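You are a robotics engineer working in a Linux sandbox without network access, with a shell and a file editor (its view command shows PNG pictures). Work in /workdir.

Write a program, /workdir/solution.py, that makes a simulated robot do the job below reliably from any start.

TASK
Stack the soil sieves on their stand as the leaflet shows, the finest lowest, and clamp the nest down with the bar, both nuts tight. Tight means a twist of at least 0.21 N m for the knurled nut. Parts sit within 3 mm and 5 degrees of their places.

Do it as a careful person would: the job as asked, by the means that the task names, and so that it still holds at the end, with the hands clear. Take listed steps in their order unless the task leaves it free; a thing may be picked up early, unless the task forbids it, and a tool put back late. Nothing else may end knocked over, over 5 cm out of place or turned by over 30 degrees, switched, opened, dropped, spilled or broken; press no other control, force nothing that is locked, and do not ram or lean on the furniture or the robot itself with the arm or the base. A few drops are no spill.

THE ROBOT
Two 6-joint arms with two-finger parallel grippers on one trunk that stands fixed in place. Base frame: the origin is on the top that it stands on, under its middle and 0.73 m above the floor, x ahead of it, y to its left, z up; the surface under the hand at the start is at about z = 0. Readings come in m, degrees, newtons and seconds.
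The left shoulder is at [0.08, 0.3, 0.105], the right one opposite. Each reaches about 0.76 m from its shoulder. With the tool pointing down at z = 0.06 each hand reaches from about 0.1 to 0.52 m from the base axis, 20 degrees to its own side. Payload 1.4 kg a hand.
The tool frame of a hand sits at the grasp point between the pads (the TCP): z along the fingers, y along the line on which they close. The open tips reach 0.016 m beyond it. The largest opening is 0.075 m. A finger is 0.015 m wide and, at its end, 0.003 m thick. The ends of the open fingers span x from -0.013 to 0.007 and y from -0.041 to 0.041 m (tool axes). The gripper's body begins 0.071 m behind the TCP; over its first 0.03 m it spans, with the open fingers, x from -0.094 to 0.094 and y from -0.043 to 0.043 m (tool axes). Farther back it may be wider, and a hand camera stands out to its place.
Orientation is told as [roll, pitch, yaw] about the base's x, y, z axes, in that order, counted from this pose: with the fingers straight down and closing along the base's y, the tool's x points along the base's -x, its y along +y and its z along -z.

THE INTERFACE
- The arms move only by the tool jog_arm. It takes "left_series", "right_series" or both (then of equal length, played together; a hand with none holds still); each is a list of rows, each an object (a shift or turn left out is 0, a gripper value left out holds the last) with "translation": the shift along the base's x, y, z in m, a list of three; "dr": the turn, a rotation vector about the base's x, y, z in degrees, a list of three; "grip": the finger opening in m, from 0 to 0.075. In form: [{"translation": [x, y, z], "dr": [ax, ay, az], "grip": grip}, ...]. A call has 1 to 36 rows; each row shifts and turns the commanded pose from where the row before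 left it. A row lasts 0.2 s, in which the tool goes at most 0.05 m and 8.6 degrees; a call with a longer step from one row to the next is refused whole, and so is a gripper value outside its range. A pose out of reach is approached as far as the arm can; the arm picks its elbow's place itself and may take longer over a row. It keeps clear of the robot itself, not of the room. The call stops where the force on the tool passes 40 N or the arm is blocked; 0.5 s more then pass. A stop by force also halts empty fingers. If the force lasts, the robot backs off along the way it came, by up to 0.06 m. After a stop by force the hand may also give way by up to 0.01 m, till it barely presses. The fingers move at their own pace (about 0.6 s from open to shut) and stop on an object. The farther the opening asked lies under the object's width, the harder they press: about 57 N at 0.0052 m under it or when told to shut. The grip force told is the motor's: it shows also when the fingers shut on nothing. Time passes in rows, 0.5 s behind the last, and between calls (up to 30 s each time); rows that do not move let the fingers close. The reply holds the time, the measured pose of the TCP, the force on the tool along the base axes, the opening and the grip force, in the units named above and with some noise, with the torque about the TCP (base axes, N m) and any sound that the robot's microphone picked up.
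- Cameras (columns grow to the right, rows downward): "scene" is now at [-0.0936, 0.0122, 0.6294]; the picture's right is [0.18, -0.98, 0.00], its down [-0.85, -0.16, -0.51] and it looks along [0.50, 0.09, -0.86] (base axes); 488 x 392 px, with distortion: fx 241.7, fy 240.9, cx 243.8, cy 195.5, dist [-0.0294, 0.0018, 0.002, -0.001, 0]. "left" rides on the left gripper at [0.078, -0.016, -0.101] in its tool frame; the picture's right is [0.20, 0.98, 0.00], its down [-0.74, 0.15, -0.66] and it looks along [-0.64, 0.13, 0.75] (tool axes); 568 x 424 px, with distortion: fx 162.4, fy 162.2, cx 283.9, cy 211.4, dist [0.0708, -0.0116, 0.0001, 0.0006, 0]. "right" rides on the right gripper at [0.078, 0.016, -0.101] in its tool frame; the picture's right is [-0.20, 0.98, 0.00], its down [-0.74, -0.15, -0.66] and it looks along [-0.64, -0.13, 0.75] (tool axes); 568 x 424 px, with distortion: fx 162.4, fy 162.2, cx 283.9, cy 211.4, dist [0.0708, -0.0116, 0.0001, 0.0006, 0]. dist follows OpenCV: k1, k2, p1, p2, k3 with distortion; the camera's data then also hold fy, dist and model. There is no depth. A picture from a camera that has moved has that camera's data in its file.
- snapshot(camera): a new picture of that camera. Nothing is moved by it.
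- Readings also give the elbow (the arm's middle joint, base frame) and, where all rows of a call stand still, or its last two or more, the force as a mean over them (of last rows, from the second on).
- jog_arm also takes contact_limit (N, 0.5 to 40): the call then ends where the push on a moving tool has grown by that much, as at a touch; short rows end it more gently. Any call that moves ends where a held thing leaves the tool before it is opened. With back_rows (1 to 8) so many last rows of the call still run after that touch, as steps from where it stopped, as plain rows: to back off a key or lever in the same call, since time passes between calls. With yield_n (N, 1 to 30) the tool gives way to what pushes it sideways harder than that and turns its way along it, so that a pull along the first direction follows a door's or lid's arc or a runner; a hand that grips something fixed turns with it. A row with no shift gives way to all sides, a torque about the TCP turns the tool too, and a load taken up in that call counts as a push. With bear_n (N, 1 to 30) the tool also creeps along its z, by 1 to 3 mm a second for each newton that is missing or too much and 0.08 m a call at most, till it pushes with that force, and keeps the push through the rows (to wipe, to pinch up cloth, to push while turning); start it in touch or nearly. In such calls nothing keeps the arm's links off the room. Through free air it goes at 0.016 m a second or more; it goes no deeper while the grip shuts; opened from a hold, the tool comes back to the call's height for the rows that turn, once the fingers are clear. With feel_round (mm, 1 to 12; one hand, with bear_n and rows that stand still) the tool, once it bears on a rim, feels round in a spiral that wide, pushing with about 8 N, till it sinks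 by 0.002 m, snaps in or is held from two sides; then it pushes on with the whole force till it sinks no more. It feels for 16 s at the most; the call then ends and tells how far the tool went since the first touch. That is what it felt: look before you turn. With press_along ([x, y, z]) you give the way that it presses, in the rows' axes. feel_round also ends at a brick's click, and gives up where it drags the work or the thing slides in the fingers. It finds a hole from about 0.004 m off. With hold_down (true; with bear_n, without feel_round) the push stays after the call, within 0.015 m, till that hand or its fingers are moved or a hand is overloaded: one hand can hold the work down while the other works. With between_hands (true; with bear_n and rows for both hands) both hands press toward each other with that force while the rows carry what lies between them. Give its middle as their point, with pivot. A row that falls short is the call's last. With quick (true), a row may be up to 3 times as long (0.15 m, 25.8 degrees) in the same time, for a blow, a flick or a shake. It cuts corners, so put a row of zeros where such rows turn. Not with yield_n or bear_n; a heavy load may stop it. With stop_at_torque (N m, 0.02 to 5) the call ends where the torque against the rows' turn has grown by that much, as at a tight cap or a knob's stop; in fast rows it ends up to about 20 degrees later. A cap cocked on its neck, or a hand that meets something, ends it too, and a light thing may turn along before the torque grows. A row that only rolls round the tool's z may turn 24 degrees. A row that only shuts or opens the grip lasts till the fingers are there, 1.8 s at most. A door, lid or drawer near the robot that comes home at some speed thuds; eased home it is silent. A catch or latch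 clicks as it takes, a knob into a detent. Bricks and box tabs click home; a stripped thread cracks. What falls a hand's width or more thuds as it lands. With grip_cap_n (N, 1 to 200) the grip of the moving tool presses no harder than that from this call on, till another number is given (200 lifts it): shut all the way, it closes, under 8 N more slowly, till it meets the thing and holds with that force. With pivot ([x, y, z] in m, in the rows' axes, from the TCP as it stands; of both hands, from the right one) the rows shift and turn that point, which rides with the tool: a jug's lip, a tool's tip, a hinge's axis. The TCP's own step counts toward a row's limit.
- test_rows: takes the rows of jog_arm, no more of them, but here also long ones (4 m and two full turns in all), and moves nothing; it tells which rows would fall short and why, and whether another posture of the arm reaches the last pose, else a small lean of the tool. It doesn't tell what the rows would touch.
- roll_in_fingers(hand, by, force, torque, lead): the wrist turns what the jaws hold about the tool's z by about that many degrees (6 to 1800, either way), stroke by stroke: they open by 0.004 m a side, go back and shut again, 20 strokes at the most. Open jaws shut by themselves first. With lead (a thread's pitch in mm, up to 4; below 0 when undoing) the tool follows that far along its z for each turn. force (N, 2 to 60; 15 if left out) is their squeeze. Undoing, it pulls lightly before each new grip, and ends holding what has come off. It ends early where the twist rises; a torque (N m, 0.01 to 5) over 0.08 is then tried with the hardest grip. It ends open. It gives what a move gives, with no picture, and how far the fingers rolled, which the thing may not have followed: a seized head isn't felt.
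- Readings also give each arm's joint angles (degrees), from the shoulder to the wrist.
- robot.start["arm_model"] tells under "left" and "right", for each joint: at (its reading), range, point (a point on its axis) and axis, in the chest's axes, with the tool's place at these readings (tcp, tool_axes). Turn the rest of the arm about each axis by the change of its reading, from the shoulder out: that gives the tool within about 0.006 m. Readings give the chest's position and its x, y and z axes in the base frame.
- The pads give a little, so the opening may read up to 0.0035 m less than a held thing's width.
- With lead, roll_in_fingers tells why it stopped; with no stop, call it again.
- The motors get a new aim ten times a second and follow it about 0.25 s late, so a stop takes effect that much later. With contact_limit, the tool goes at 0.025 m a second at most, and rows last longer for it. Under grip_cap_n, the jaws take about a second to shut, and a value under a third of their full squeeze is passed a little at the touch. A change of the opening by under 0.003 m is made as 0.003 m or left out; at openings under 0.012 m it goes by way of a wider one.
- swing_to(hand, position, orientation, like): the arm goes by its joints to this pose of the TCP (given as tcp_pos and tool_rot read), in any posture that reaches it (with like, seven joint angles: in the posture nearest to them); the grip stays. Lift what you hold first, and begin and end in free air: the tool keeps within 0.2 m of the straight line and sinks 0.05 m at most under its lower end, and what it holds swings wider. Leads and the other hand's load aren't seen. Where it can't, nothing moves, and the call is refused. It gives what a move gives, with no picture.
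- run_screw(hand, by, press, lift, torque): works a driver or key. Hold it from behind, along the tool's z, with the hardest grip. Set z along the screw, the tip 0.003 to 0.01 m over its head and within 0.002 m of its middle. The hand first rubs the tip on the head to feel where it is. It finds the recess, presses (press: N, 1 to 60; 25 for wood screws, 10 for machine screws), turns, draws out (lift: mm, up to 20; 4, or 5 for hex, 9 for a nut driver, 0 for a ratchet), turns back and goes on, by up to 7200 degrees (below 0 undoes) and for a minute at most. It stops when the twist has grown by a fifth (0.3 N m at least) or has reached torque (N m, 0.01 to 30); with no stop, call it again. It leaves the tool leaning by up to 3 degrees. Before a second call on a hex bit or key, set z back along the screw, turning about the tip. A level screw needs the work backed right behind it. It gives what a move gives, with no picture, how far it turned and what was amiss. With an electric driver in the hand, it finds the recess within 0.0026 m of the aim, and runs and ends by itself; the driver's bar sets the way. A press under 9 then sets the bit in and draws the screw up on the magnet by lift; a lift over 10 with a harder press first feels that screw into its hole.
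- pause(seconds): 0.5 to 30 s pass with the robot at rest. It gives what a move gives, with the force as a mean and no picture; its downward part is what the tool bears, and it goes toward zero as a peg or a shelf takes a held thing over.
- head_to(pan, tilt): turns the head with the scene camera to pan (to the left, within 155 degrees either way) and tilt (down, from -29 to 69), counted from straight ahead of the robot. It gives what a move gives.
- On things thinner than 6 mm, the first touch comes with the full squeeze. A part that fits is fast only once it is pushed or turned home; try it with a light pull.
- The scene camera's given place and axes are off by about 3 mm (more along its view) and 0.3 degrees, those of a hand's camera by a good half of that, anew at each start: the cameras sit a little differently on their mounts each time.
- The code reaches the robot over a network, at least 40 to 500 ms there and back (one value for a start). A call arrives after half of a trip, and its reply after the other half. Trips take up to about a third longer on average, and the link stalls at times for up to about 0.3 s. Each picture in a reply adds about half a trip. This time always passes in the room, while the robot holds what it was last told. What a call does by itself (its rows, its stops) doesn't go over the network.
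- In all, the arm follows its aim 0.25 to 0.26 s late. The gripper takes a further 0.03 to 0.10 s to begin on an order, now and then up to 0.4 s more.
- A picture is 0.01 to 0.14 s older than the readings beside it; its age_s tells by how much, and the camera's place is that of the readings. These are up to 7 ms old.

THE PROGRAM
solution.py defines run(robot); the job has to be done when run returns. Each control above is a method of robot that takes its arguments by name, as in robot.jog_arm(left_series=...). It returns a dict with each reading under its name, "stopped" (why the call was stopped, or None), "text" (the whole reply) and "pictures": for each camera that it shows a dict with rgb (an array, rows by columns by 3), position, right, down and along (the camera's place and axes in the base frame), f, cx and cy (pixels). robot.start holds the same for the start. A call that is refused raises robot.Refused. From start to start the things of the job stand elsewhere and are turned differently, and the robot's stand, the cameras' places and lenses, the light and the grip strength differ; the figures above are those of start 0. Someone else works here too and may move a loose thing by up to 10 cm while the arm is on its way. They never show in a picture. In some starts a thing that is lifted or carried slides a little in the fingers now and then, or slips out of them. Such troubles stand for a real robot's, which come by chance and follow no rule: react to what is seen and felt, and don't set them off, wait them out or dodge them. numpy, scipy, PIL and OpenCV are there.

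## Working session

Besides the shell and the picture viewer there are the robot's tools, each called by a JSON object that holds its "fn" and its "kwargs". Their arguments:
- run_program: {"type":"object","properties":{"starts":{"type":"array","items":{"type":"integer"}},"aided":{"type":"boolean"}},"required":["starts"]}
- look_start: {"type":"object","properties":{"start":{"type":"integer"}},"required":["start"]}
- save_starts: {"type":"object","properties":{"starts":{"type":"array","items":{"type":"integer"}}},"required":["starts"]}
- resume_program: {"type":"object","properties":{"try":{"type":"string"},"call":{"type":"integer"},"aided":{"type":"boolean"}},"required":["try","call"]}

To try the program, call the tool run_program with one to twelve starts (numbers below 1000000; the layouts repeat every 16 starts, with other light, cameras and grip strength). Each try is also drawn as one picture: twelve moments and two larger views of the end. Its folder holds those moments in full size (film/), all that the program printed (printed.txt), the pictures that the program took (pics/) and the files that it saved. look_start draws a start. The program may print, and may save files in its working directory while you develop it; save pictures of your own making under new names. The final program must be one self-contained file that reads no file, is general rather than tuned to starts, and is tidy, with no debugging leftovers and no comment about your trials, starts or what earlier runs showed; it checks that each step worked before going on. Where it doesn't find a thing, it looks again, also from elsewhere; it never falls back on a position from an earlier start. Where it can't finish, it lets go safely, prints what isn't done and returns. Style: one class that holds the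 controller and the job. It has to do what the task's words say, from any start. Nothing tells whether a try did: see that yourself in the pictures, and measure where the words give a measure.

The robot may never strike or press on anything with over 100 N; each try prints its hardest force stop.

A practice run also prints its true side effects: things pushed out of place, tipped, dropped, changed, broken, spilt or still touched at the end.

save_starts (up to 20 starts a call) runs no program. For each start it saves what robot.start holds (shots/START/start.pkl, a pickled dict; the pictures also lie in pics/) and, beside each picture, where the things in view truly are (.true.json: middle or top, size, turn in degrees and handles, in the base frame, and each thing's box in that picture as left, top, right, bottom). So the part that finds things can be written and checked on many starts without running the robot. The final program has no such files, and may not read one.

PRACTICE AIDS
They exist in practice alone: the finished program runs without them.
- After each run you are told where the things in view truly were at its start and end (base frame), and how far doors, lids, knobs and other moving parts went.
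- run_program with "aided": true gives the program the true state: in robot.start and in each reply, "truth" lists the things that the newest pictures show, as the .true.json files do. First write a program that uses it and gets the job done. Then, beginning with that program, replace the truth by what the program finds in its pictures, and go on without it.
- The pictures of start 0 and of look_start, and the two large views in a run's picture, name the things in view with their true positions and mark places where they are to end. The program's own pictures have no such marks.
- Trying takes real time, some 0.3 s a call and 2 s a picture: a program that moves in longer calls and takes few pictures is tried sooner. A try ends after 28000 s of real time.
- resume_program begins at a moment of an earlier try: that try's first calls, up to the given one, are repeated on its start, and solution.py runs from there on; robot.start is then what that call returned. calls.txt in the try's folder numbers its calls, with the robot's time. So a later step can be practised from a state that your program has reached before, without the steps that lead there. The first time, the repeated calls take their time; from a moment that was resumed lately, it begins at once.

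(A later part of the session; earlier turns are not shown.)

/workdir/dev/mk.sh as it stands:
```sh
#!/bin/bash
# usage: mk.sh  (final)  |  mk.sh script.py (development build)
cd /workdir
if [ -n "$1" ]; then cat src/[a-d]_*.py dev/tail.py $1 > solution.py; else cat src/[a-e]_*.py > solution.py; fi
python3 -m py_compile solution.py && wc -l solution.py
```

```bash
cd /workdir; cat src/c_control.py
```

```text
# ------------------------------------------------------------------------------ controller and job

# The filter's state starts with 30 numbers for each arm: the offsets of its joints, their play, their sag under
# gravity, and the seats of its camera and its shoulder. Then come the scene camera's seat, and x, y, z, yaw, roll
# and pitch of each thing: on the table, or in the stand's frame once it is mounted.
ARM_ERRORS = np.r_[1, 1, 1.5, 2.5, 3.5, 4, [.08] * 3, [.12] * 3, [.5] * 6,
                   [.0017] * 3, [.0035] * 3, .01, .01, .004, [.009] * 3]
SCENE_ERRORS = np.r_[.003, .003, .005, [.006] * 3]
SLOTS = {'left': np.arange(30), 'right': np.arange(30, 60), 'scene': np.arange(60, 66)}
NAMES = ('leaflet', 'stand', 'packet', 'lid', *SIEVES, 'pan', 'nut 1', 'nut 2', 'bar')
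HOVER = .04
TWIST = .4  # N m; well over the 0.21 that make a nut tight, as the torque is only reckoned from the motors
PARKED = np.array([0., -35, 80, 55, 0, 0])
BALL = np.array([way / norm(way) for way in product((-1, 0, 1), repeat=3) if any(way)])


class SieveJob:
    """Drives the robot through the job. A step that goes wrong raises RuntimeError, and is then tried anew."""

    def __init__(self, robot):
        self.robot, self.now = robot, robot.start
        self.random = np.random.default_rng(0)
        self.things = {name: Rec(name=name, kind=KINDS[name.split()[0]], handling=HANDLING.get(name.split()[0]),
                                 slots=66 + 6 * i + np.arange(6), known=False, fallen=False, mounted=False,
                                 seated=False, rod=0, down=False, tight=False)
                       for i, name in enumerate(NAMES)}
        self.stand = self.things['stand']
        self.stack = [self.things[name] for name in ('pan', *SIEVES, 'lid', 'bar')]
        self.nuts = [self.things['nut 1'], self.things['nut 2']]
        self.covariance = np.diag(np.r_[ARM_ERRORS, ARM_ERRORS, SCENE_ERRORS, np.zeros(6 * len(NAMES))] ** 2)
        self.state = np.zeros(len(self.covariance))
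        self.mounts = {hand: inv(self.reading(hand)) @ view_of(robot.start['pictures'][hand]).pose for hand in SIDE}
        self.last_seen_from = {hand: backward(SHOULDER[hand], self.reading(hand)) for hand in SIDE}
        self.aims = {hand: self.reading(hand) for hand in SIDE}
        self.loads = dict.fromkeys(SIDE)
        self.surveyed = False
        self.mishaps = RuntimeError, ValueError, robot.Refused

    # ------------------------------------------------------------------------------ where things are

    def reading(self, hand):
        rotation = Rotation.from_euler('xyz', self.now[f'{hand}_tool_rot'], degrees=True)
        return frame(self.now[f'{hand}_tcp_pos'], rotation) @ DOWN

    def opening(self, hand):
        return self.now[f'{hand}_gripper_width']

    def gripping(self, hand):
        return self.opening(hand) > .0008 and self.now[f'{hand}_finger_force'] > 5

    def joint_errors(self, hand, q, state=None):
        offset, play, sag = (self.state if state is None else state)[SLOTS[hand][:18]].reshape(3, 6)
        return offset + play + sag * weight_on(q)

    def joints(self, hand):
        """The true joint angles."""
        q = backward(SHOULDER[hand], self.reading(hand))
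        return q + self.joint_errors(hand, q)

    def as_read(self, hand, q):
        return q - self.joint_errors(hand, q - self.joint_errors(hand, q))

    def shoulder(self, hand, state=None):
        return stepped(SHOULDER[hand], (self.state if state is None else state)[SLOTS[hand][24:]])

    def tool(self, hand, q=None):
        """The true pose of the tool, now or at the true joint angles q."""
        return forward(self.shoulder(hand), self.joints(hand) if q is None else q)

    def posture(self, hand, tool):
        return backward(self.shoulder(hand), tool)

    def mount(self, hand, state=None):
        return stepped(self.mounts[hand], (self.state if state is None else state)[SLOTS[hand][18:24]])

    def eye(self, view, state=None):
        """The true pose of the camera that took a picture."""
        state = self.state if state is None else state
        if view.camera == 'scene':
            return view.pose @ stepped(np.eye(4), state[SLOTS['scene']])
        q = view.q + self.joint_errors(view.camera, view.q, state)
        return forward(self.shoulder(view.camera, state), q) @ self.mount(view.camera, state)

    def pose(self, thing, state=None):
        pose = placed(*(self.state if state is None else state)[thing.slots])
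        return self.pose(self.stand, state) @ pose if thing.mounted else pose

    def hold(self, hand):
        """The pose of the held part in the tool's frame."""
        return self.mount(hand) @ self.loads[hand].pose

    def assume(self, thing, place, doubt, mounted=False):
        """Takes a thing to lie at a place, give or take doubt. Unless it is mounted or has fallen, it lies flat."""
        thing.known, thing.mounted = True, mounted
        self.state[thing.slots] = place
        self.covariance[thing.slots] = self.covariance[:, thing.slots] = 0
        self.loosen(thing, doubt, doubt / 2 if mounted else .12 * thing.kind.size * thing.fallen)

    def loosen(self, thing, across, up):
        size, has_heading = thing.kind.size, len(thing.kind.upright) > 1 or self.state[thing.slots[5]] % 180
        turning = np.degrees(np.array([1.6 * across * bool(has_heading), up, up]) / size)
        self.covariance[thing.slots, thing.slots] += np.square([across, across, up, *turning])

    def lose(self, thing):
        thing.known = thing.mounted = thing.seated = thing.down = thing.tight = False

    def standing(self, but=()):
        return [thing for thing in self.things.values() if thing.known and not any(thing is other for other in but)]

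    def nest(self):
        return [thing for thing in self.standing() if thing.mounted]

    # --------------------------------------------------------------------------------------- looking

    def look(self, camera):
        view = view_of(self.robot.snapshot(camera=camera)['pictures'][camera])
        view.camera = camera
        if camera in SIDE:
            view.q = backward(SHOULDER[camera], view.pose @ inv(self.mounts[camera]))
            self.forget_play(camera, view.q)
            self.hide_fingers(view)
        to_camera = inv(self.eye(view))
        for hand in SIDE.keys() - {camera}:
            spheres = np.vstack([arm_spheres(self.shoulder(hand), self.joints(hand)),
                                 placed_spheres(self.tool(hand), np.vstack(hand_spheres(hand, self.opening(hand))))])
            for *centre, radius in placed_spheres(to_camera, spheres):
                if centre[2] > 1.5 * radius:
                    hide(view, centre + 1.1 * radius * BALL)
        return view

    def forget_play(self, hand, q):
        """A joint that has moved lies anew within its play."""
        kept, slots = np.exp(-abs(q - self.last_seen_from[hand]) / 8 - .03), SLOTS[hand][6:12]
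        self.state[slots] *= kept
        self.covariance[slots] *= kept[:, None]
        self.covariance[:, slots] *= kept
        self.covariance[slots, slots] += (1 - kept ** 2) * ARM_ERRORS[6:12] ** 2
        self.last_seen_from[hand] = q

    def hide_fingers(self, view):
        to_camera, half = inv(self.mount(view.camera)), self.opening(view.camera) / 2
        pieces = [[(x, side * (half + y), z) for z, thickness, *edges in cuts for x in edges for y in (0, thickness)]
                  for side in (-1, 1) for cuts in (FINGER_SECTIONS[:3], FINGER_SECTIONS[2:])]
        pieces += [product((.01, -.097), (-.045, .045), (-.064, -.09)),
                   product((-.015, -.05), (-.03, .03), (-.09, -.17))]
        for corners in pieces:
            hide(view, carry(to_camera, list(corners)))

    def bodies(self, view, but=()):
        """The faces and the pose before the camera of all that is known."""
        to_camera = inv(self.eye(view))
        bodies = [(thing.kind.faces, to_camera @ self.pose(thing)) for thing in self.standing(but)]
        return bodies + [(load.thing.kind.faces, to_camera @ self.tool(hand) @ self.hold(hand))
                         for hand, load in self.loads.items() if load and not any(load.thing is other for other in but)]

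    def expect(self, view, thing, state):
        """Where a thing should lie before the camera, and how that depends on the state."""
        pose = inv(self.eye(view, state)) @ self.pose(thing, state)
        slopes = np.zeros((6, len(state)))
        for slot in {*SLOTS[view.camera], *thing.slots, *self.stand.slots}:
            nudged = state + 1e-6 * (np.arange(len(state)) == slot)
            slopes[:, slot] = gap(inv(self.eye(view, nudged)) @ self.pose(thing, nudged), pose) / 1e-6
        return pose, slopes

    def match(self, view, thing):
        """The best match of a thing with a picture near its place, or None if too little of it would show.
        The stand is matched together with the parts that are seated on it."""
        parts = [part for part in self.nest() if part.seated and thing is self.stand]
        faces = sum((raised(part.kind.faces, *self.state[part.slots[:3]]) for part in parts), thing.kind.faces)
        guess, slopes = self.expect(view, thing, self.state)
        doubt = 1.5 * slopes @ self.covariance @ slopes.T + spread(.0008, .4)
        others = self.bodies(view, [thing, *parts])
        found = fit(view, faces, guess, doubt, others)
        if found is None or found.evidence < 12:
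            return None
        if thing.name in SIEVES and paint_on(view, found.pose, others) != thing.name:
            found.score = 0
        found.guess, found.doubt = guess, doubt
        return found

    def sight(self, view, thing):
        """Whether a thing is at its place, or None if the picture can't tell. What is seen goes into the filter."""
        found = self.match(view, thing)
        if found is None:
            return None
        if found.score < (.36 if thing is self.stand and self.nest() else .47) or found.surprise > 25:
            return False
        place, size = found.guess[:3, 3], thing.kind.size
        blur = thing.kind.blur * norm(place) / view.lens[0, 0]
        noise = spread(blur, np.degrees(blur / size))
        noise[:3, :3] += np.outer(place, place) * (blur / size) ** 2
        pull, state = np.linalg.solve(found.doubt, gap(found.pose, found.guess)), self.state
        for _ in range(3):
            guess, slopes = self.expect(view, thing, state)
            news = found.information @ (gap(found.pose, guess) + slopes @ (state - self.state)) + pull
            doubt = noise + slopes @ self.covariance @ slopes.T
            gain = self.covariance @ slopes.T @ inv(np.eye(6) + found.information @ doubt)
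            state = self.state + gain @ news
        covariance = self.covariance - gain @ found.information @ slopes @ self.covariance
        self.state, self.covariance = state, (covariance + covariance.T) / 2
        return True

    def candidates(self, view, thing, near, reach, rests):
        """The places within reach of a point where a picture may show a thing."""
        eye = self.eye(view)
        top = top_view(view, eye, self.bodies(view, [thing] + (self.nest() if thing is self.stand else [])))
        found = [each for rest in rests for each in spot(top, eye, thing.kind, rest, near - reach, near + reach)]
        if view.camera in SIDE:
            found = [(merit, place) for merit, place in found if norm(place[:2] - eye[:2, 3]) < .4]
        return sorted(found, reverse=True)[:20]

    def seek(self, view, thing, reach):
        """Searches a picture for a thing, within reach of where it was last thought to be."""
        last = self.state[thing.slots]
        rests = [thing.kind.upright] + [[rest] for rest in thing.kind.fallen if thing.fallen]
        state, covariance, before = self.state.copy(), self.covariance.copy(), dict(vars(thing))
        best, best_place, doubt = 1.12, None, .005 + .004 * thing.kind.blur
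        for merit, place in self.candidates(view, thing, last[:2], reach, rests):
            if thing is self.stand and before['known']:
                place[3] += 180 * round((last[3] - place[3]) / 180)
            self.assume(thing, place, doubt)
            found = self.match(view, thing)
            if found and found.score > .5 and self.shows_well(view, thing, found):
                merit += found.score - .003 * found.surprise
                if merit > best:
                    best, best_place = merit, [*(self.eye(view) @ found.pose)[:2, 3], *place[2:]]
        if best_place:
            self.assume(thing, best_place, doubt)
            if self.sight(view, thing):
                return True
        self.state, self.covariance = state, covariance
        vars(thing).update(before)
        return False

    def shows_well(self, view, thing, found):
        """Whether a match rests on a fair share of the thing's edges, and not on a bit that other things leave free."""
        whole = outline(view, thing.kind.faces, found.pose, ())
        return whole is not None and found.evidence > .45 * whole.weight.sum()

    def confirm(self, view, part):
        """Whether a part lies as thought. A fallen nut looks much alike from many sides, so it is sought anew."""
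        if part.mounted or not part.fallen or part not in self.nuts:
            return self.sight(view, part)
        axis = self.pose(part)[:3, 2]
        return self.seek(view, part, .03) and axis @ self.pose(part)[:3, 2] > .9

    def check_stand(self, view):
        """Makes sure of the stand. If it is not quite where it should be, both it and the arm are doubted."""
        if self.sight(view, self.stand) is False:
            slots = SLOTS[view.camera]
            self.covariance[slots, slots] += (ARM_ERRORS / 4) ** 2
            self.loosen(self.stand, .004, 0)
            if not self.sight(view, self.stand):
                raise RuntimeError('the stand is not as it was')

    def review(self, view, reach=.8, but=()):
        """Checks the loose things that a picture shows within reach, and follows those that have been moved."""
        place = self.eye(view)[:3, 3]
        loose = [thing for thing in self.standing(but) if not thing.mounted]
        near = [thing for thing in loose if norm(self.pose(thing)[:3, 3] - place) < reach]
        for thing in [thing for thing in near if self.sight(view, thing) is False]:
            self.seek(view, thing, .14)

    def viewpoint(self, hand, target, span, unlike=()):
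        """Joint angles in free air from which the hand's camera sees a point, as unlike some others as can be."""
        outward = np.degrees(np.arctan2(*(target - SHOULDER[hand][:3, 3])[1::-1]))
        azimuth, tilt, roll = self.random.uniform((-55, 0, -35), (55, 55, 35), (400, 3)).T
        cameras = pointing(outward + azimuth, tilt) @ turn(Z, roll) @ self.mount(hand)
        askew = self.random.uniform(-.4, .4, (400, 3)) * (1, 1, 0) + (0, 0, 1)
        cameras[:, :3, 3] = target - span * np.einsum('nij,nj->ni', cameras[:, :3, :3], askew)
        q = self.posture(hand, cameras @ inv(self.mount(hand)))
        q = q[self.leeway(hand, q) > 5]
        room = self.clearance(hand, q)
        if not len(q) or room.max() < .025:
            return None
        novelty = np.min([norm(q - other, axis=1) for other in unlike] + [np.full(len(q), 70)], 0)
        return q[np.argmax(np.minimum(room, .06) * 2000 + novelty)]

    def look_at(self, hand, target, span, unlike=()):
        q = self.viewpoint(hand, np.array(target, float), span, unlike)
        if q is None:
            return None
        self.travel(hand, q)
        return self.look(hand)

    def find(self, thing):
        """Searches for a thing: close by at the likely places that the scene camera shows, on the stand, and
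        at last all over the table with the hands' cameras."""
        self.lose(thing)
        for pan in (0, 35, -35):
            self.park_both()
            self.turn_head(pan)
            places = self.candidates(self.look('scene'), thing, np.zeros(2), 2, [thing.kind.upright])
            if any(self.inspect(thing, *place[:2], .08) for _, place in places[:3]):
                return
            if pan == 0 and thing.fallen and self.find_on_stand(thing):
                return
        for side, (x, y) in product((-1, 1), ((.45, .05), (.2, .1), (.55, .3), (.35, .35), (.45, .55), (.2, .5))):
            if self.inspect(thing, x, y * side, .25) and self.inspect(thing, *self.state[thing.slots[:2]], .08):
                return
        self.lose(thing)
        raise RuntimeError(f'the {thing.name} is not to be found')

    def inspect(self, thing, x, y, reach):
        """Looks for a thing round a point of the table with the nearer hand that can."""
        self.state[thing.slots[:2]] = x, y
        for hand in sorted(SIDE, key=lambda hand: -y * SIDE[hand]):
            self.park(OTHER[hand])
            view = self.look_at(hand, (x, y, 0), .12 + .8 * reach + thing.kind.size)
            if view:
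                return self.seek(view, thing, reach)
        return False

    def find_on_stand(self, part):
        """Looks whether a part has fallen onto its seat."""
        for hand in SIDE:
            self.park(OTHER[hand])
            view = self.look_at(hand, self.seat(part)[:3, 3], .2)
            if view:
                self.sight(view, self.stand)
                self.assume(part, (part.rod * ROD_OFFSET, 0, part.handling.seat + .004, 0, 0, 0), .012, True)
                if self.sight(view, part):
                    return True
                self.lose(part)
        return False

    def turn_head(self, pan):
        if norm(np.subtract(self.now['head pan, tilt'], (pan, 56))) > 1:
            self.now = self.robot.head_to(pan=pan, tilt=56)

    def watch(self, view):
        """Finds how the held part lies in the fingers, and tells whether it is there, or None if the picture
        can't tell. Once it has been seen there, it can only slide and swing between the pads."""
        load, to_camera = self.loads[view.camera], inv(self.mount(view.camera))
        axes = np.kron(np.eye(2), to_camera[:3, :3])
        axes[:3, 3:] = np.cross(to_camera[:3, :3].T, load.pose[:3, 3] - to_camera[:3, 3]).T
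        across, skew = (.0001, .002) if load.seen else (.0012, .02)
        fits = []
        for slide, swing in ((.001, .02), (.004, .12), (.012, .3)):
            slip = axes @ np.diag(np.square([slide, across, slide, skew, swing, skew])) @ axes.T
            if found := fit(view, load.thing.kind.faces, load.pose, slip, self.bodies(view, [load.thing])):
                fits.append(found)
                if found.score > .55 and found.surprise < 6:
                    break
        if not fits:
            return None
        found = max(fits, key=lambda found: found.score - .01 * found.surprise)
        if found.score < .47 or found.surprise > 16:
            return False
        if found.surprise > 1 or found is not fits[0] or not load.seen:
            load.pose, load.seen = found.pose, True
        return True

    # ---------------------------------------------------------------------------------------- moving

    def leeway(self, hand, q):
        return np.minimum(leeway(self.as_read(hand, q)), leeway(q) + 2)

    def solids(self, touching=()):
        """What stands in the way. Of things that may be touched, only the stand's rods count."""
        solids = []
        for thing in self.standing():
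            first = 2 * any(thing is other for other in touching)
            solids += [(self.pose(thing) @ pose, size) for pose, size in thing.kind.solids[first:]]
        sides = [self.state[thing.slots[1]] for thing in self.standing()]
        left, right = max([.46] + sides) + .13, min([-.46] + sides) - .16
        walls = [slab((-1, left, 0), (1, 2, 1)), slab((-1, -2, 0), (1, right, 1))]
        return solids + FIXTURES + walls + ([] if touching else [TABLE_TOP])

    def clearance(self, hand, q, opening=None, touching=()):
        """The room around the arm and its load at each of the joint angles q. If the fingers are to be touching
        some things, they may come up to these and to the table; the load is left out and the other arm parked."""
        fingers, body = hand_spheres(hand, self.opening(hand) if opening is None else opening)
        if self.loads[hand] and not touching:
            fingers = np.vstack([fingers, placed_spheres(self.hold(hand), cover(self.loads[hand].thing.kind.solids))])
        tool, other = self.tool(hand, q), OTHER[hand]
        body = np.concatenate([placed_spheres(tool, body), arm_spheres(self.shoulder(hand), q)[..., 3:, :]], -2)
        theirs = PARKED if touching else self.joints(other)
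        knots = [*arm_spheres(self.shoulder(other), theirs)[::2, :3],
                 *carry(self.tool(other, theirs), [(0, 0, -.04), (0, 0, -.13)])]
        other_arm = [(shift(*centre), np.array([.09, .09])) for centre in knots]
        return np.minimum(distance(body, self.solids() + other_arm),
                          distance(placed_spheres(tool, fingers), self.solids(touching) + other_arm))

    def route(self, hand, goal, opening):
        """A short and roomy path of joint angles to the goal, over waypoints whose legs are checked as needed."""
        def strain(q, room):
            tipped = lean(self.tool(hand, q) @ self.hold(hand)) if self.loads[hand] else 0
            height = self.tool(hand, q)[:, 2, 3] - .08
            awkward = np.where(height < 0, height / .02, height / .08 * bool(self.loads[hand]))
            return 1 + (np.maximum(.03 - room, 0) / .008) ** 2 + awkward ** 2 + (tipped / 12) ** 2

        def shortest(nodes, neighbours):
            lengths = norm((nodes[:, None] - nodes) * (7, 7, 5, 3, 3, 2), axis=2) / 1000
            near = lengths.argsort().argsort() <= neighbours
            strains = strain(nodes, self.clearance(hand, nodes, opening))
            costs, checked = np.where(near | near.T, lengths * np.sqrt(np.outer(strains, strains)) + .02, np.inf), set()
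            while len(checked) < 1000:
                total, previous = dijkstra(costs, indices=0, return_predecessors=True)
                if np.isinf(total[-1]):
                    break
                path = [len(nodes) - 1]
                while path[0]:
                    path.insert(0, previous[path[0]])
                legs = set(zip(path, path[1:])) - checked
                if not legs:
                    return nodes[path]
                for i, j in legs:
                    q = np.linspace(nodes[i], nodes[j], int(lengths[i, j] / .012) + 3)
                    room = self.clearance(hand, q, opening)
                    costs[i, j] = lengths[i, j] * strain(q, room).mean() + .02 if room.min() > least else np.inf
                checked |= legs
            raise RuntimeError(f'there is no free way for the {hand} hand')

        start = self.joints(hand)
        ends = np.array([start, goal])
        least = min(.005, self.clearance(hand, ends, opening).min() - .002)
        bearing, out, up = np.array(list(product(np.radians(range(0, 360, 30)), (.06, .13), (.005, .05)))).T
        escapes = np.vstack([shift(out * np.cos(bearing), out * np.sin(bearing), up), shift(z=[.02, .05, .1])])
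        mixed = self.tool(hand, start + self.random.random((300, 1)) * (goal - start))
        mixed = shift(*self.random.uniform((-.17, -.15, 0), (.1, .15, .2), (300, 3)).T) @ mixed
        nodes = self.posture(hand, np.vstack([mixed, *(escapes @ end for end in self.tool(hand, ends))]))
        nodes = nodes[self.leeway(hand, nodes) > 2]
        nodes = nodes[self.clearance(hand, nodes, opening) > .008]
        return shortest(shortest(np.vstack([start, nodes, goal]), 30), len(nodes))

    def jog(self, hand, rows, **options):
        """Plays rows, and tells why they were stopped, if they were."""
        for first in range(0, len(rows), 36):
            self.now = self.robot.jog_arm(**{f'{hand}_series': rows[first:first + 36]}, **options)
            why = self.now['stopped'] or next((text for key, text in self.now.items() if 'out of reach' in key), None)
            if why:
                self.aims[hand] = self.reading(hand)
                return why
        return None

    def follow(self, hand, path, grip=None, **options):
        """Leads the tool through a path of true joint angles. Half of what the soft joints left undone of the
        last move is made up for; the rest is friction, which comes and goes."""
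        if np.isnan(path).any():
            raise RuntimeError(f'the way is out of the {hand} arm\'s reach')
        start = between(self.reading(hand), self.aims[hand], 2)[1]
        poses, rows = [start, *forward(SHOULDER[hand], self.as_read(hand, path))], []
        for step in map(gap, poses[1:], poses):
            count = int(max(norm(step[:3]) / .048, np.degrees(norm(step[3:])) / 8.4)) + 1
            rows += [{'translation': (step[:3] / count).tolist(), 'dr': np.degrees(step[3:] / count).tolist()}] * count
        if grip is not None:
            rows[0]['grip'] = grip
        self.aims[hand] = poses[-1]
        return self.jog(hand, rows + [{}], **options)

    def travel(self, hand, goal, grip=None):
        """Goes to the true joint angles of the goal, round whatever is in the way."""
        corners = self.route(hand, goal, max(grip or 0, self.opening(hand)))
        fine = np.vstack([np.linspace(a, b, 61)[1:] for a, b in zip(corners, corners[1:])])
        poses = self.tool(hand, np.vstack([corners[0], fine]))
        steps = np.array([gap(b, a) for a, b in zip(poses, poses[1:])])
        pace = np.clip(.012 + .4 * self.clearance(hand, fine), .012, .035)
        clock = np.cumsum(np.maximum(norm(steps[:, :3], axis=1), np.degrees(norm(steps[:, 3:], axis=1)) / 200) / pace)
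        ticks = np.linspace(0, clock[-1], int(clock[-1]) + 2)[1:]
        if why := self.follow(hand, np.array([np.interp(ticks, clock, angles) for angles in fine.T]).T, grip):
            raise RuntimeError(f'the {hand} arm was stopped: {why}')

    def park(self, hand):
        if abs(self.joints(hand) - PARKED).max() > 12:
            self.travel(hand, PARKED)

    def park_both(self):
        for hand in SIDE:
            self.park(hand)

    def move(self, hand, goal, pace=.008, **options):
        """Takes the tool straight to a true pose, and tells why it was stopped, if it was."""
        step = gap(goal, self.tool(hand))
        count = int(max(norm(step[:3]) / pace, np.degrees(norm(step[3:])) / 5)) + 1
        path = self.posture(hand, between(self.tool(hand), goal, count)[1:])
        if self.leeway(hand, path).min() < -2:
            raise RuntimeError(f'the place is out of the {hand} arm\'s reach')
        return self.follow(hand, path, **options)

    def reach(self, hand, goal, within):
        """Moves to a true pose, again if it takes that to get there."""
        for _ in range(3):
            miss = gap(goal, self.tool(hand))
            if max(norm(miss[:3]), .06 * norm(miss[3:])) > within and (why := self.move(hand, goal)):
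                raise RuntimeError(f'the {hand} arm was stopped: {why}')

    def rise(self, hand, height, **options):
        """Lifts the tool out of touch. Where the arm can't go so high, the tool leans more or rises less."""
        for share, tilt in product((1, .75, .5, .25), (0, 5, 10)):
            goal = shift(z=share * height) @ self.tool(hand) @ turn(Y, -tilt)
            if self.leeway(hand, self.posture(hand, goal)) > 0:
                return self.move(hand, goal, **options)
        return None

    def close(self, hand):
        self.jog(hand, [{'grip': 0}], grip_cap_n=200)

    def open(self, hand, opening):
        """Opens the fingers. Easing the squeeze first keeps them from flicking the part."""
        self.jog(hand, [{'grip': 0}, {}, {}, {}], grip_cap_n=4)
        self.jog(hand, [{'grip': float(opening)}])
```

```bash
cd /workdir; cat src/d_job.py src/e_run.py
```

```text
    # -------------------------------------------------------------------------------------- planning

    def seat(self, part):
        """The true pose that a part is to take on the stand."""
        return self.pose(self.stand) @ shift(part.rod * ROD_OFFSET, 0, part.handling.seat)

    def grips(self, part):
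        """The tool's poses in a part's frame that hold it from above."""
        return [shift(-.005, aside, part.handling.height) @ pointing(0, tilt)
                for tilt in range(20, 50, 4) for aside in {part.handling.aside, -part.handling.aside}]

    def stance(self, hand, part, place, grip, rise, touching):
        """The merit of the best way to turn a grip round a part at a place, and the tool's pose for that.
        The merit is below zero if there is no way."""
        tools = place @ turn(Z, np.array([0, 180]) if part.name == 'bar' else np.arange(0, 360, 6)) @ grip
        if part in self.nuts and 8 < lean(place) < 172:
            tools = tools[np.argsort(abs(tools[:, 2, 1]))[:2]]
        low, high = self.posture(hand, tools), self.posture(hand, shift(z=rise) @ tools)
        free = np.minimum(self.leeway(hand, low), self.leeway(hand, high))
        if free.max() < 1:
            return -1, None
        tools, low, high, free = (values[free >= 1] for values in (tools, low, high, free))
        room = self.clearance(hand, np.array([low, high]), part.handling.opening, touching).min(0)
        awkward = abs(low[:, 4:]).sum(1) / 1000 + np.maximum(75 - low[:, 2], 0) / 100 + abs(lean(grip) - 152) / 200
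        merit = np.where(room > .002, 2 + np.minimum(free, 10) / 10 + np.minimum(room, .02) / .02 - awkward, -1)
        return merit.max(), tools[merit.argmax()]

    def stance_at(self, hand, part, place, grip):
        return self.stance(hand, part, place, grip, HOVER, [part])

    def stance_to_take(self, hand, part, grip):
        return self.stance_at(hand, part, self.pose(part), grip)

    def stance_to_fit(self, hand, part, grip):
        if not 10 < tilt_of(grip) < 55:
            return -1, None
        return self.stance(hand, part, self.seat(part), grip, part.handling.depth + .012, [self.stand, *self.nest()])

    def choose(self, part):
        """The hand and the grip that serve best to take a part and to fit it, or else just to take it."""
        plans, toppled = [], part in self.nuts and lean(self.pose(part)) > 60
        for hand, grip in product(SIDE, ALL_ROUND_A_NUT if toppled else self.grips(part)):
            take = self.stance_to_take(hand, part, grip)[0]
            if take > 0 and toppled:
                plans.append((take / 3 - norm(righting(grip, True), 1) / 10, hand, grip))
            elif take > 0:
                plans.append((max(min(take, self.stance_to_fit(hand, part, grip)[0]), take / 100), hand, grip))
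        return max(plans, key=lambda plan: plan[0], default=(-1, None, None))

    def choose_rod(self, nut):
        """Gives a nut the free rod that leaves the best plans for both nuts."""
        other, = (each for each in self.nuts if each is not nut)
        if other.mounted:
            nut.rod = -other.rod
            return
        merits = {}
        for rod in (-1, 1):
            nut.rod, other.rod = rod, -rod
            merits[rod] = sum(self.choose(each)[0] for each in self.nuts if each.known)
        nut.rod = max(merits, key=merits.get)

    def arc(self, hand, place, grip):
        """The longest clockwise sweep that a grip can make round a nut at a place, as a list of turns."""
        turns = np.arange(0, -720, -7.5)
        low, high = (self.posture(hand, place @ shift(z=rise) @ turn(Z, turns) @ grip) for rise in (-.007, .016))
        good = np.minimum(self.leeway(hand, low), self.leeway(hand, high)) > 2
        if good.any():
            good[good] = self.clearance(hand, low[good], HANDLING['nut'].opening, [self.stand, *self.nest()]) > .006
        return max(np.split(turns, np.flatnonzero(~good)), key=len)[1:22]

    # --------------------------------------------------------------------------------------- the job

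    def survey(self):
        """Finds the things, and learns each arm's errors from a few looks at the stand."""
        self.park_both()
        for pan in (0, 30, -30):
            if unknown := [thing for thing in self.things.values() if not thing.known]:
                self.turn_head(pan)
                view = self.look('scene')
                for thing in unknown:
                    self.seek(view, thing, 2)
        if not self.stand.known:
            self.find(self.stand)
        for hand in SIDE:
            visited, sightings = [], 0
            for span in (.36, .3, .26, .24, .24, .3, .26, .24):
                view = sightings < 5 and self.look_at(hand, self.pose(self.stand)[:3, 3] + (0, 0, .05), span, visited)
                if view:
                    visited.append(view.q)
                    if self.sight(view, self.stand):
                        sightings += 1
                        self.review(view, .4, [self.stand])
            self.park(hand)
        for part in self.stack + self.nuts:
            if not part.known:
                self.find(part)
        self.surveyed = True

    def approach(self, hand, part, tool):
        """Brings the open fingers down round a part, and sees on the way that it is still there."""
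        grasp = inv(self.pose(part)) @ tool
        self.travel(hand, self.posture(hand, shift(z=HOVER) @ tool), part.handling.opening)
        for rise in (HOVER, .027, 0):
            goal = shift(z=rise) @ self.pose(part) @ grasp
            if rise:
                self.reach(hand, goal, .002)
            else:
                self.move(hand, goal, .003, contact_limit=20)
            view = self.look(hand)
            if part.mounted:
                self.check_stand(view)
            if not (self.confirm if rise == HOVER else self.sight)(view, part):
                part.fallen |= part.mounted
                if part.mounted or not self.seek(view, part, .14):
                    self.lose(part)
                raise RuntimeError(f'the {part.name} was not where it had been')
            if rise == HOVER:
                self.review(view, .25, [part])
        goal = self.pose(part) @ grasp
        if gap(self.tool(hand), goal)[2] < .008:
            self.reach(hand, goal, .0015)
        if gap(self.tool(hand), goal)[2] > .004:
            raise RuntimeError(f'the fingers met something over the {part.name}')

    def take(self, hand, part, grip):
        """Picks a part up and makes sure that it hangs in the fingers."""
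        self.approach(hand, part, self.stance_to_take(hand, part, grip)[1])
        pose = inv(self.tool(hand) @ self.mount(hand)) @ self.pose(part)
        self.close(hand)
        if not self.gripping(hand) or abs(self.opening(hand) - part.handling.width) > .002:
            self.open(hand, part.handling.opening)
            raise RuntimeError(f'the fingers did not close cleanly on the {part.name}')
        self.loads[hand] = Rec(thing=part, pose=pose, seen=False, mishaps=0)
        self.lose(part)
        self.rise(hand, HOVER)
        self.check_load(self.look(hand))

    def check_load(self, view):
        """Makes sure that the held part has not left the fingers, and tells whether the picture shows it."""
        seen = self.gripping(view.camera) and self.watch(view)
        if seen is False:
            raise RuntimeError(f'the {self.loads[view.camera].thing.name} is not seen in the fingers')
        return seen

    def let_go(self, hand, opening, height):
        """Opens the fingers, rises, and looks at what they have left."""
        self.open(hand, opening)
        self.loads[hand] = None
        self.rise(hand, height)
        return self.look(hand)

    def release(self, hand):
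        """Lets go of the held part on its seat, and makes sure that it sits there."""
        part = self.loads[hand].thing
        there = inv(self.pose(self.stand)) @ self.tool(hand) @ self.hold(hand)
        self.assume(part, (*there[:2, 3], part.handling.seat, 0, 0, 0), .002, True)
        view = self.let_go(hand, part.handling.opening, .027)
        self.sight(view, self.stand)
        if not self.sight(view, part):
            self.lose(part)
            part.fallen = True
            raise RuntimeError(f'the {part.name} did not stay where it was put')
        if not self.accept(part):
            raise RuntimeError(f'the {part.name} does not sit right')

    def accept(self, part):
        """Counts a mounted part as seated if it has been seen to sit flat in its place."""
        x, y, z = self.state[part.slots[:3]]
        off = inv(self.seat(part)) @ self.pose(part)
        part.seated = norm(off[:2, 3]) < .0028 and abs(off[2, 3]) < .002 and lean(off) < (8 if part.rod else 2.5)
        if part.seated:
            part.fallen = False
            self.assume(part, (x, y, z if part.rod else part.handling.seat, 0, 0, 0), .0003, True)
            self.covariance[part.slots[2], part.slots[2]] += .001 ** 2 * bool(part.rod)
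        return part.seated

    def observe(self, hand):
        """Looks at the held part and at the stand with what is on it; tells whether the part shows."""
        view = self.look(hand)
        seen = self.check_load(view)
        self.check_stand(view)
        return seen

    def lower(self, hand, place, rise, pace=.002, **options):
        """Brings the held part to some height over a place on the stand, and measures its gap to that place."""
        part = self.loads[hand].thing
        self.move(hand, shift(z=rise) @ self.seat(part) @ place @ inv(self.hold(hand)), pace, **options)
        self.observe(hand)
        return gap(self.tool(hand) @ self.hold(hand), self.seat(part) @ place)

    def hover(self, hand, part, place):
        """Brings the held part over its seat, and tells whether it shows there."""
        above = shift(z=part.handling.depth + .012) @ self.seat(part) @ place
        self.travel(hand, self.posture(hand, above @ inv(self.hold(hand))))
        return self.observe(hand)

    def enter(self, hand, part, place):
        """Lines the held part up on the way down and dips it into its seat; again if it does not go in."""
        depth = part.handling.depth
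        for _ in range(4):
            for above in (.008, .004, .003, .002):
                miss = self.lower(hand, place, depth + above)
                if above < .005 and norm(miss[:2]) + ROD_OFFSET * abs(miss[5]) * (part.name == 'bar') < .0013:
                    break
            if norm(miss[:2]) < .0025 and self.lower(hand, place, depth - .004, .001)[2] < depth - .002:
                return
        raise RuntimeError(f'the {part.name} does not go into its seat')

    def sink(self, hand, part, place):
        """Lowers the held part right down, in the middle of its play. Where it catches, small circles ease it."""
        for tolerance in (.0009, .001, .0012, .0015, .002):
            miss = self.lower(hand, place, .001, contact_limit=12)
            if miss[2] > .003:
                angles = np.arange(25) * np.pi / 4
                coil = shift(.0025 * np.cos(angles), .0025 * np.sin(angles), np.linspace(.004, -.004, 25))
                self.follow(hand, self.posture(hand, coil @ self.tool(hand)))
            elif norm(miss[:2]) < tolerance:
                return
        raise RuntimeError(f'the {part.name} does not go right down')

    def fit_part(self, hand, part, tool):
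        """Sets the held pan, sieve, lid or bar into its seat."""
        yaw = heading(inv(self.seat(part)) @ tool @ self.hold(hand))
        place = turn(Z, 180 * round(yaw / 180) if part.name == 'bar' else yaw)
        entry = place
        if part in self.stack[1:-1]:
            below = self.stack[self.stack.index(part) - 1]
            entry = shift(*self.state[below.slots[:2]]) @ place
        self.hover(hand, part, entry)
        self.enter(hand, part, entry)
        self.sink(hand, part, place)
        self.release(hand)

    def fit_nut(self, hand, nut, tool):
        """Sets the held nut on its rod, from a side on which it shows against what is behind, and starts its thread."""
        turns = self.arc(hand, self.seat(nut), inv(self.hold(hand)))
        if not len(turns):
            turns = [heading(inv(self.seat(nut)) @ tool @ self.hold(hand))]
        while not self.hover(hand, nut, turn(Z, turns[0])) and len(turns) > 6:
            turns = turns[4:]
        self.enter(hand, nut, turn(Z, turns[0]))
        stroke = self.seat(nut) @ turn(Z, turns) @ inv(self.hold(hand))
        self.follow(hand, self.posture(hand, stroke), stop_at_torque=TWIST)
        self.sight(self.look(hand), self.stand)
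        self.release(hand)

    def free_spot(self, hand, part, held, settled):
        """A free place for a part that is held in one pose and will settle in another: if possible a place
        from where a hand can take it to its seat or, if it is a nut on its side, set it upright."""
        grip, others, body = inv(self.hold(hand)), self.solids([part]), cover(part.kind.solids)
        if lean(settled) > 60:
            plans = list(product(SIDE, UPENDING))
        else:
            plans = product(SIDE, self.grips(part))
            plans = sorted(plans, key=lambda plan: -self.stance_to_fit(plan[0], part, plan[1])[0])[:4]
        best, tool = 0, None
        for x, y, yaw in self.random.uniform((.12, -.4, 0), (.5, .4, 360), (500, 3)):
            place = shift(x, y) @ turn(Z, yaw)
            if distance(placed_spheres(place @ held, body), others) > .02:
                merit, pose = self.stance_at(hand, part, place @ held, grip)
                if merit > best:
                    onward = max(self.stance_at(taker, part, place @ settled, regrip)[0] for taker, regrip in plans)
                    merit = max(min(merit, onward), merit / 100)
                best, tool = max((best, tool), (merit, pose), key=lambda pair: pair[0])
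        if tool is None:
            raise RuntimeError(f'there is no room to lay the {part.name} down')
        return tool @ inv(grip)

    def lay_down(self, hand):
        """Puts the held part on the table, as nearly upright as the grip allows."""
        part, grip = self.loads[hand].thing, inv(self.hold(hand))
        rest, left = righting(grip, part in self.nuts)
        place = self.free_spot(hand, part, resting(part.kind, grip, rest + left), resting(part.kind, grip, rest))
        self.travel(hand, self.posture(hand, shift(z=HOVER) @ place @ grip))
        view = self.look(hand)
        self.watch(view)
        self.review(view, .3)
        if distance(placed_spheres(place, cover(part.kind.solids)), self.solids([part])) < .01:
            raise RuntimeError(f'the spot for the {part.name} is taken')
        self.move(hand, place @ inv(self.hold(hand)), .003, contact_limit=20)
        self.state[part.slots[:2]], part.fallen = place[:2, 3], bool(lean(place) > 1)
        if not self.seek(self.let_go(hand, part.handling.opening, HOVER), part, .06):
            part.fallen = True

    def install(self, part):
        """Takes a part to its seat, by way of the table if no one grip will do."""
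        for _ in range(5):
            hand = next((hand for hand, load in self.loads.items() if load), None)
            if hand is None:
                self.park_both()
                self.turn_head(0)
                self.review(self.look('scene'))
                if not part.known:
                    self.find(part)
                    self.park_both()
                if part.mounted and self.accept(part):
                    return
                if part in self.nuts and not part.mounted:
                    self.choose_rod(part)
                _, hand, grip = self.choose(part)
                if hand is None:
                    self.pull_nearer(part)
                    continue
                self.take(hand, part, grip)
            merit, tool = self.stance_to_fit(hand, part, inv(self.hold(hand)))
            if merit > 0 and self.loads[hand].mishaps < 3:
                return (self.fit_nut if part in self.nuts else self.fit_part)(hand, part, tool)
            self.lay_down(hand)
        raise RuntimeError(f'no grip takes the {part.name} to its seat')

    def pinch_plan(self, bar):
        """The hand and the tool's pose that best pinch the bar anywhere along its length, askew if need be."""
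        plans = []
        for hand, along, skew, grip in product(SIDE, np.linspace(-.08, .08, 5), range(-36, 37, 12), self.grips(bar)):
            merit, tool = self.stance_to_take(hand, bar, shift(along) @ turn(Z, skew) @ grip)
            if merit > 0:
                plans.append((merit - abs(skew) / 20 - 8 * abs(along), hand, tool))
        return plans and max(plans, key=lambda plan: plan[0])[1:]

    def pull_nearer(self, part):
        """Slides the bar over the table to where it can be gripped squarely."""
        plan = part.name == 'bar' and self.pinch_plan(part)
        if not plan:
            self.lose(part)
            raise RuntimeError(f'the {part.name} is out of reach')
        hand, tool = plan
        self.approach(hand, part, tool)
        grip, start = inv(self.pose(part)) @ self.tool(hand), self.pose(part)
        others, body = self.solids([part]), cover(part.kind.solids)
        best, goal = 0, None
        for x, y, yaw in self.random.uniform((-.1, -.1, -50), (.1, .1, 50), (300, 3)):
            way = between(start, shift(x, y) @ start @ turn(Z, yaw), 8)
            room = distance(placed_spheres(way, body), others)
            if room.min() > min(room[0] - .002, .025) and self.leeway(hand, self.posture(hand, way @ grip)).min() > 0:
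                merit = max(self.stance_at(hand, part, way[-1], regrip)[0] for regrip in self.grips(part)[2::2])
                best, goal = max((best, goal), (merit, way[-1]), key=lambda pair: pair[0])
        if goal is None:
            raise RuntimeError('there is no room to pull the bar nearer')
        self.close(hand)
        self.move(hand, shift(z=.002) @ goal @ grip, .006)
        self.assume(part, (*goal[:2, 3], 0, heading(goal), 0, 0), .01)
        if not self.seek(self.let_go(hand, .075, HOVER), part, .06):
            self.lose(part)

    def screw(self, nut, floor):
        """Turns a nut clockwise, stroke by stroke, until its foot is down at floor or it is tight."""
        plans = [(hand, grip, self.arc(hand, self.seat(nut), grip)) for hand in SIDE for grip in self.grips(nut)]
        hand, grip, turns = max(plans, key=lambda plan: len(plan[2]) - abs(lean(plan[1]) - 152) / 8)
        if len(turns) < 4:
            raise RuntimeError(f'there is no room to turn the {nut.name}')
        self.park(OTHER[hand])
        self.approach(hand, nut, self.pose(nut) @ turn(Z, turns[len(turns) // 2]) @ grip)
        height = nut.slots[2]

        def turned():
            return turns[0] + (heading(inv(self.pose(nut)) @ self.tool(hand) @ inv(grip)) - turns[0] + 270) % 360 - 270

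        def sweep(end, pace, rises, **options):
            shares = np.linspace(0, 1, int(abs(end - turned()) / pace) + 2)[1:]
            rise = np.interp(shares, np.linspace(0, 1, len(rises)), rises)
            tools = self.pose(nut) @ shift(z=rise) @ turn(Z, turned() + shares * (end - turned())) @ grip
            return self.follow(hand, self.posture(hand, tools), **options)

        total, stops = 0, 0
        while stops < 2 and (left := (self.state[height] - floor) / PITCH * 360) > 30:
            sweep(turns[0], 8, [.007] * 6 + [0])  # raised, so that the open fingertips clear the bar
            self.reach(hand, self.pose(nut) @ turn(Z, turned()) @ grip, .005)
            view = self.look(hand)
            self.check_stand(view)
            if self.sight(view, nut) is False:
                nut.fallen = True
                self.lose(nut)
                raise RuntimeError(f'the {nut.name} is not seen on its rod')
            self.close(hand)
            if self.opening(hand) < .025 or total > 3600:
                raise RuntimeError(f'the {nut.name} does not run down')
            pace = 4 if self.state[height] < BAR_TOP + .001 else 8
            why = sweep(max(turns[-1], turns[0] - left), pace, [0, -.001], stop_at_torque=TWIST)
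            stroke = max(turns[0] - turned(), 10)
            self.state[height] -= PITCH * stroke / 360
            self.covariance[height, height] += .0002 ** 2
            self.open(hand, nut.handling.opening)
            total += stroke
            stops = (stops if stroke < 25 else 0) + 1 if why and 'torque' in why else 0
        self.rise(hand, .027)
        if self.state[height] > BAR_TOP + .002:
            raise RuntimeError(f'the {nut.name} sticks on its rod')
        if total > 45:
            for each in self.nuts:
                each.tight = False
        nut.down, nut.tight = True, stops == 2

    def recover(self):
        """After a mishap, finds out what the hands still hold and raises them into free air."""
        for hand in SIDE:
            if self.loads[hand] and not self.gripping(hand):
                self.loads[hand].thing.fallen, self.loads[hand] = True, None
            if not self.loads[hand] and self.gripping(hand):
                self.open(hand, min(self.opening(hand) + .022, .075))
            if self.clearance(hand, self.joints(hand)) < .01:
                stuck = self.rise(hand, .035, contact_limit=15)
                if stuck and self.loads[hand] and self.loads[hand].thing in self.nuts:
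                    self.release(hand)
            if self.loads[hand]:
                self.loads[hand].mishaps += 1
                self.watch(self.look(hand))
        self.review(self.look('scene'))

    def withdraw(self, hand):
        """Puts down what a hand still holds, if need be right where it is, and takes the hand out of the way."""
        with suppress(*self.mishaps):
            if self.loads[hand]:
                self.lay_down(hand)
        with suppress(*self.mishaps):
            if load := self.loads[hand]:
                drop = (self.tool(hand) @ self.hold(hand))[2, 3]
                self.jog(hand, [{'translation': [0, 0, -drop / 30]}] * 30, contact_limit=12)
                self.let_go(hand, load.thing.handling.opening, HOVER)
        with suppress(*self.mishaps):
            self.park(hand)

    def remaining(self):
        """The steps still to be done, in their order: what each is called, its method and its arguments."""
        steps = [('find the parts', self.survey)] * (not self.surveyed)
        steps += [(f'fit the {part.name}', self.install, part) for part in self.stack if not part.seated]
        for nut, floor in zip(self.nuts, (BAR_TOP + .0006, 0)):
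            steps += [(f'put on {nut.name}', self.install, nut)] * (not nut.seated)
            steps += [(f'run down {nut.name}', self.screw, nut, floor)] * (not nut.down)
        return steps + [(f'tighten {nut.name}', self.screw, nut, 0) for nut in self.nuts if not nut.tight]

    def work(self):
        """Does step after step, and tries again what goes wrong."""
        tries, mishap = Counter(), False
        while (steps := self.remaining()) and tries[steps[0][0]] < 10:
            title, method, *arguments = steps[0]
            tries[title] += 1
            try:
                if mishap:
                    mishap = False
                    self.recover()
                method(*arguments)
            except self.mishaps as error:
                print(f'Could not {title} yet: {error}.')
                mishap = True
        for hand in sorted(SIDE, key=lambda hand: not self.loads[hand]):
            self.withdraw(hand)
        print('Not done: ' + ', '.join(step[0] for step in steps) if steps else 'The nest is stacked and clamped.')


def run(robot):
    SieveJob(robot).work()
```

```bash
cd /workdir; cp -r src dev/src_ctx8; dev/mk.sh; cp solution.py dev/sol_final_a.py; awk 'length>120' solution.py | wc -l; grep -n "open(\|pickle\|truth" solution.py | grep -v "self.open\|def open"
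```

```text
1603 solution.py
0
```

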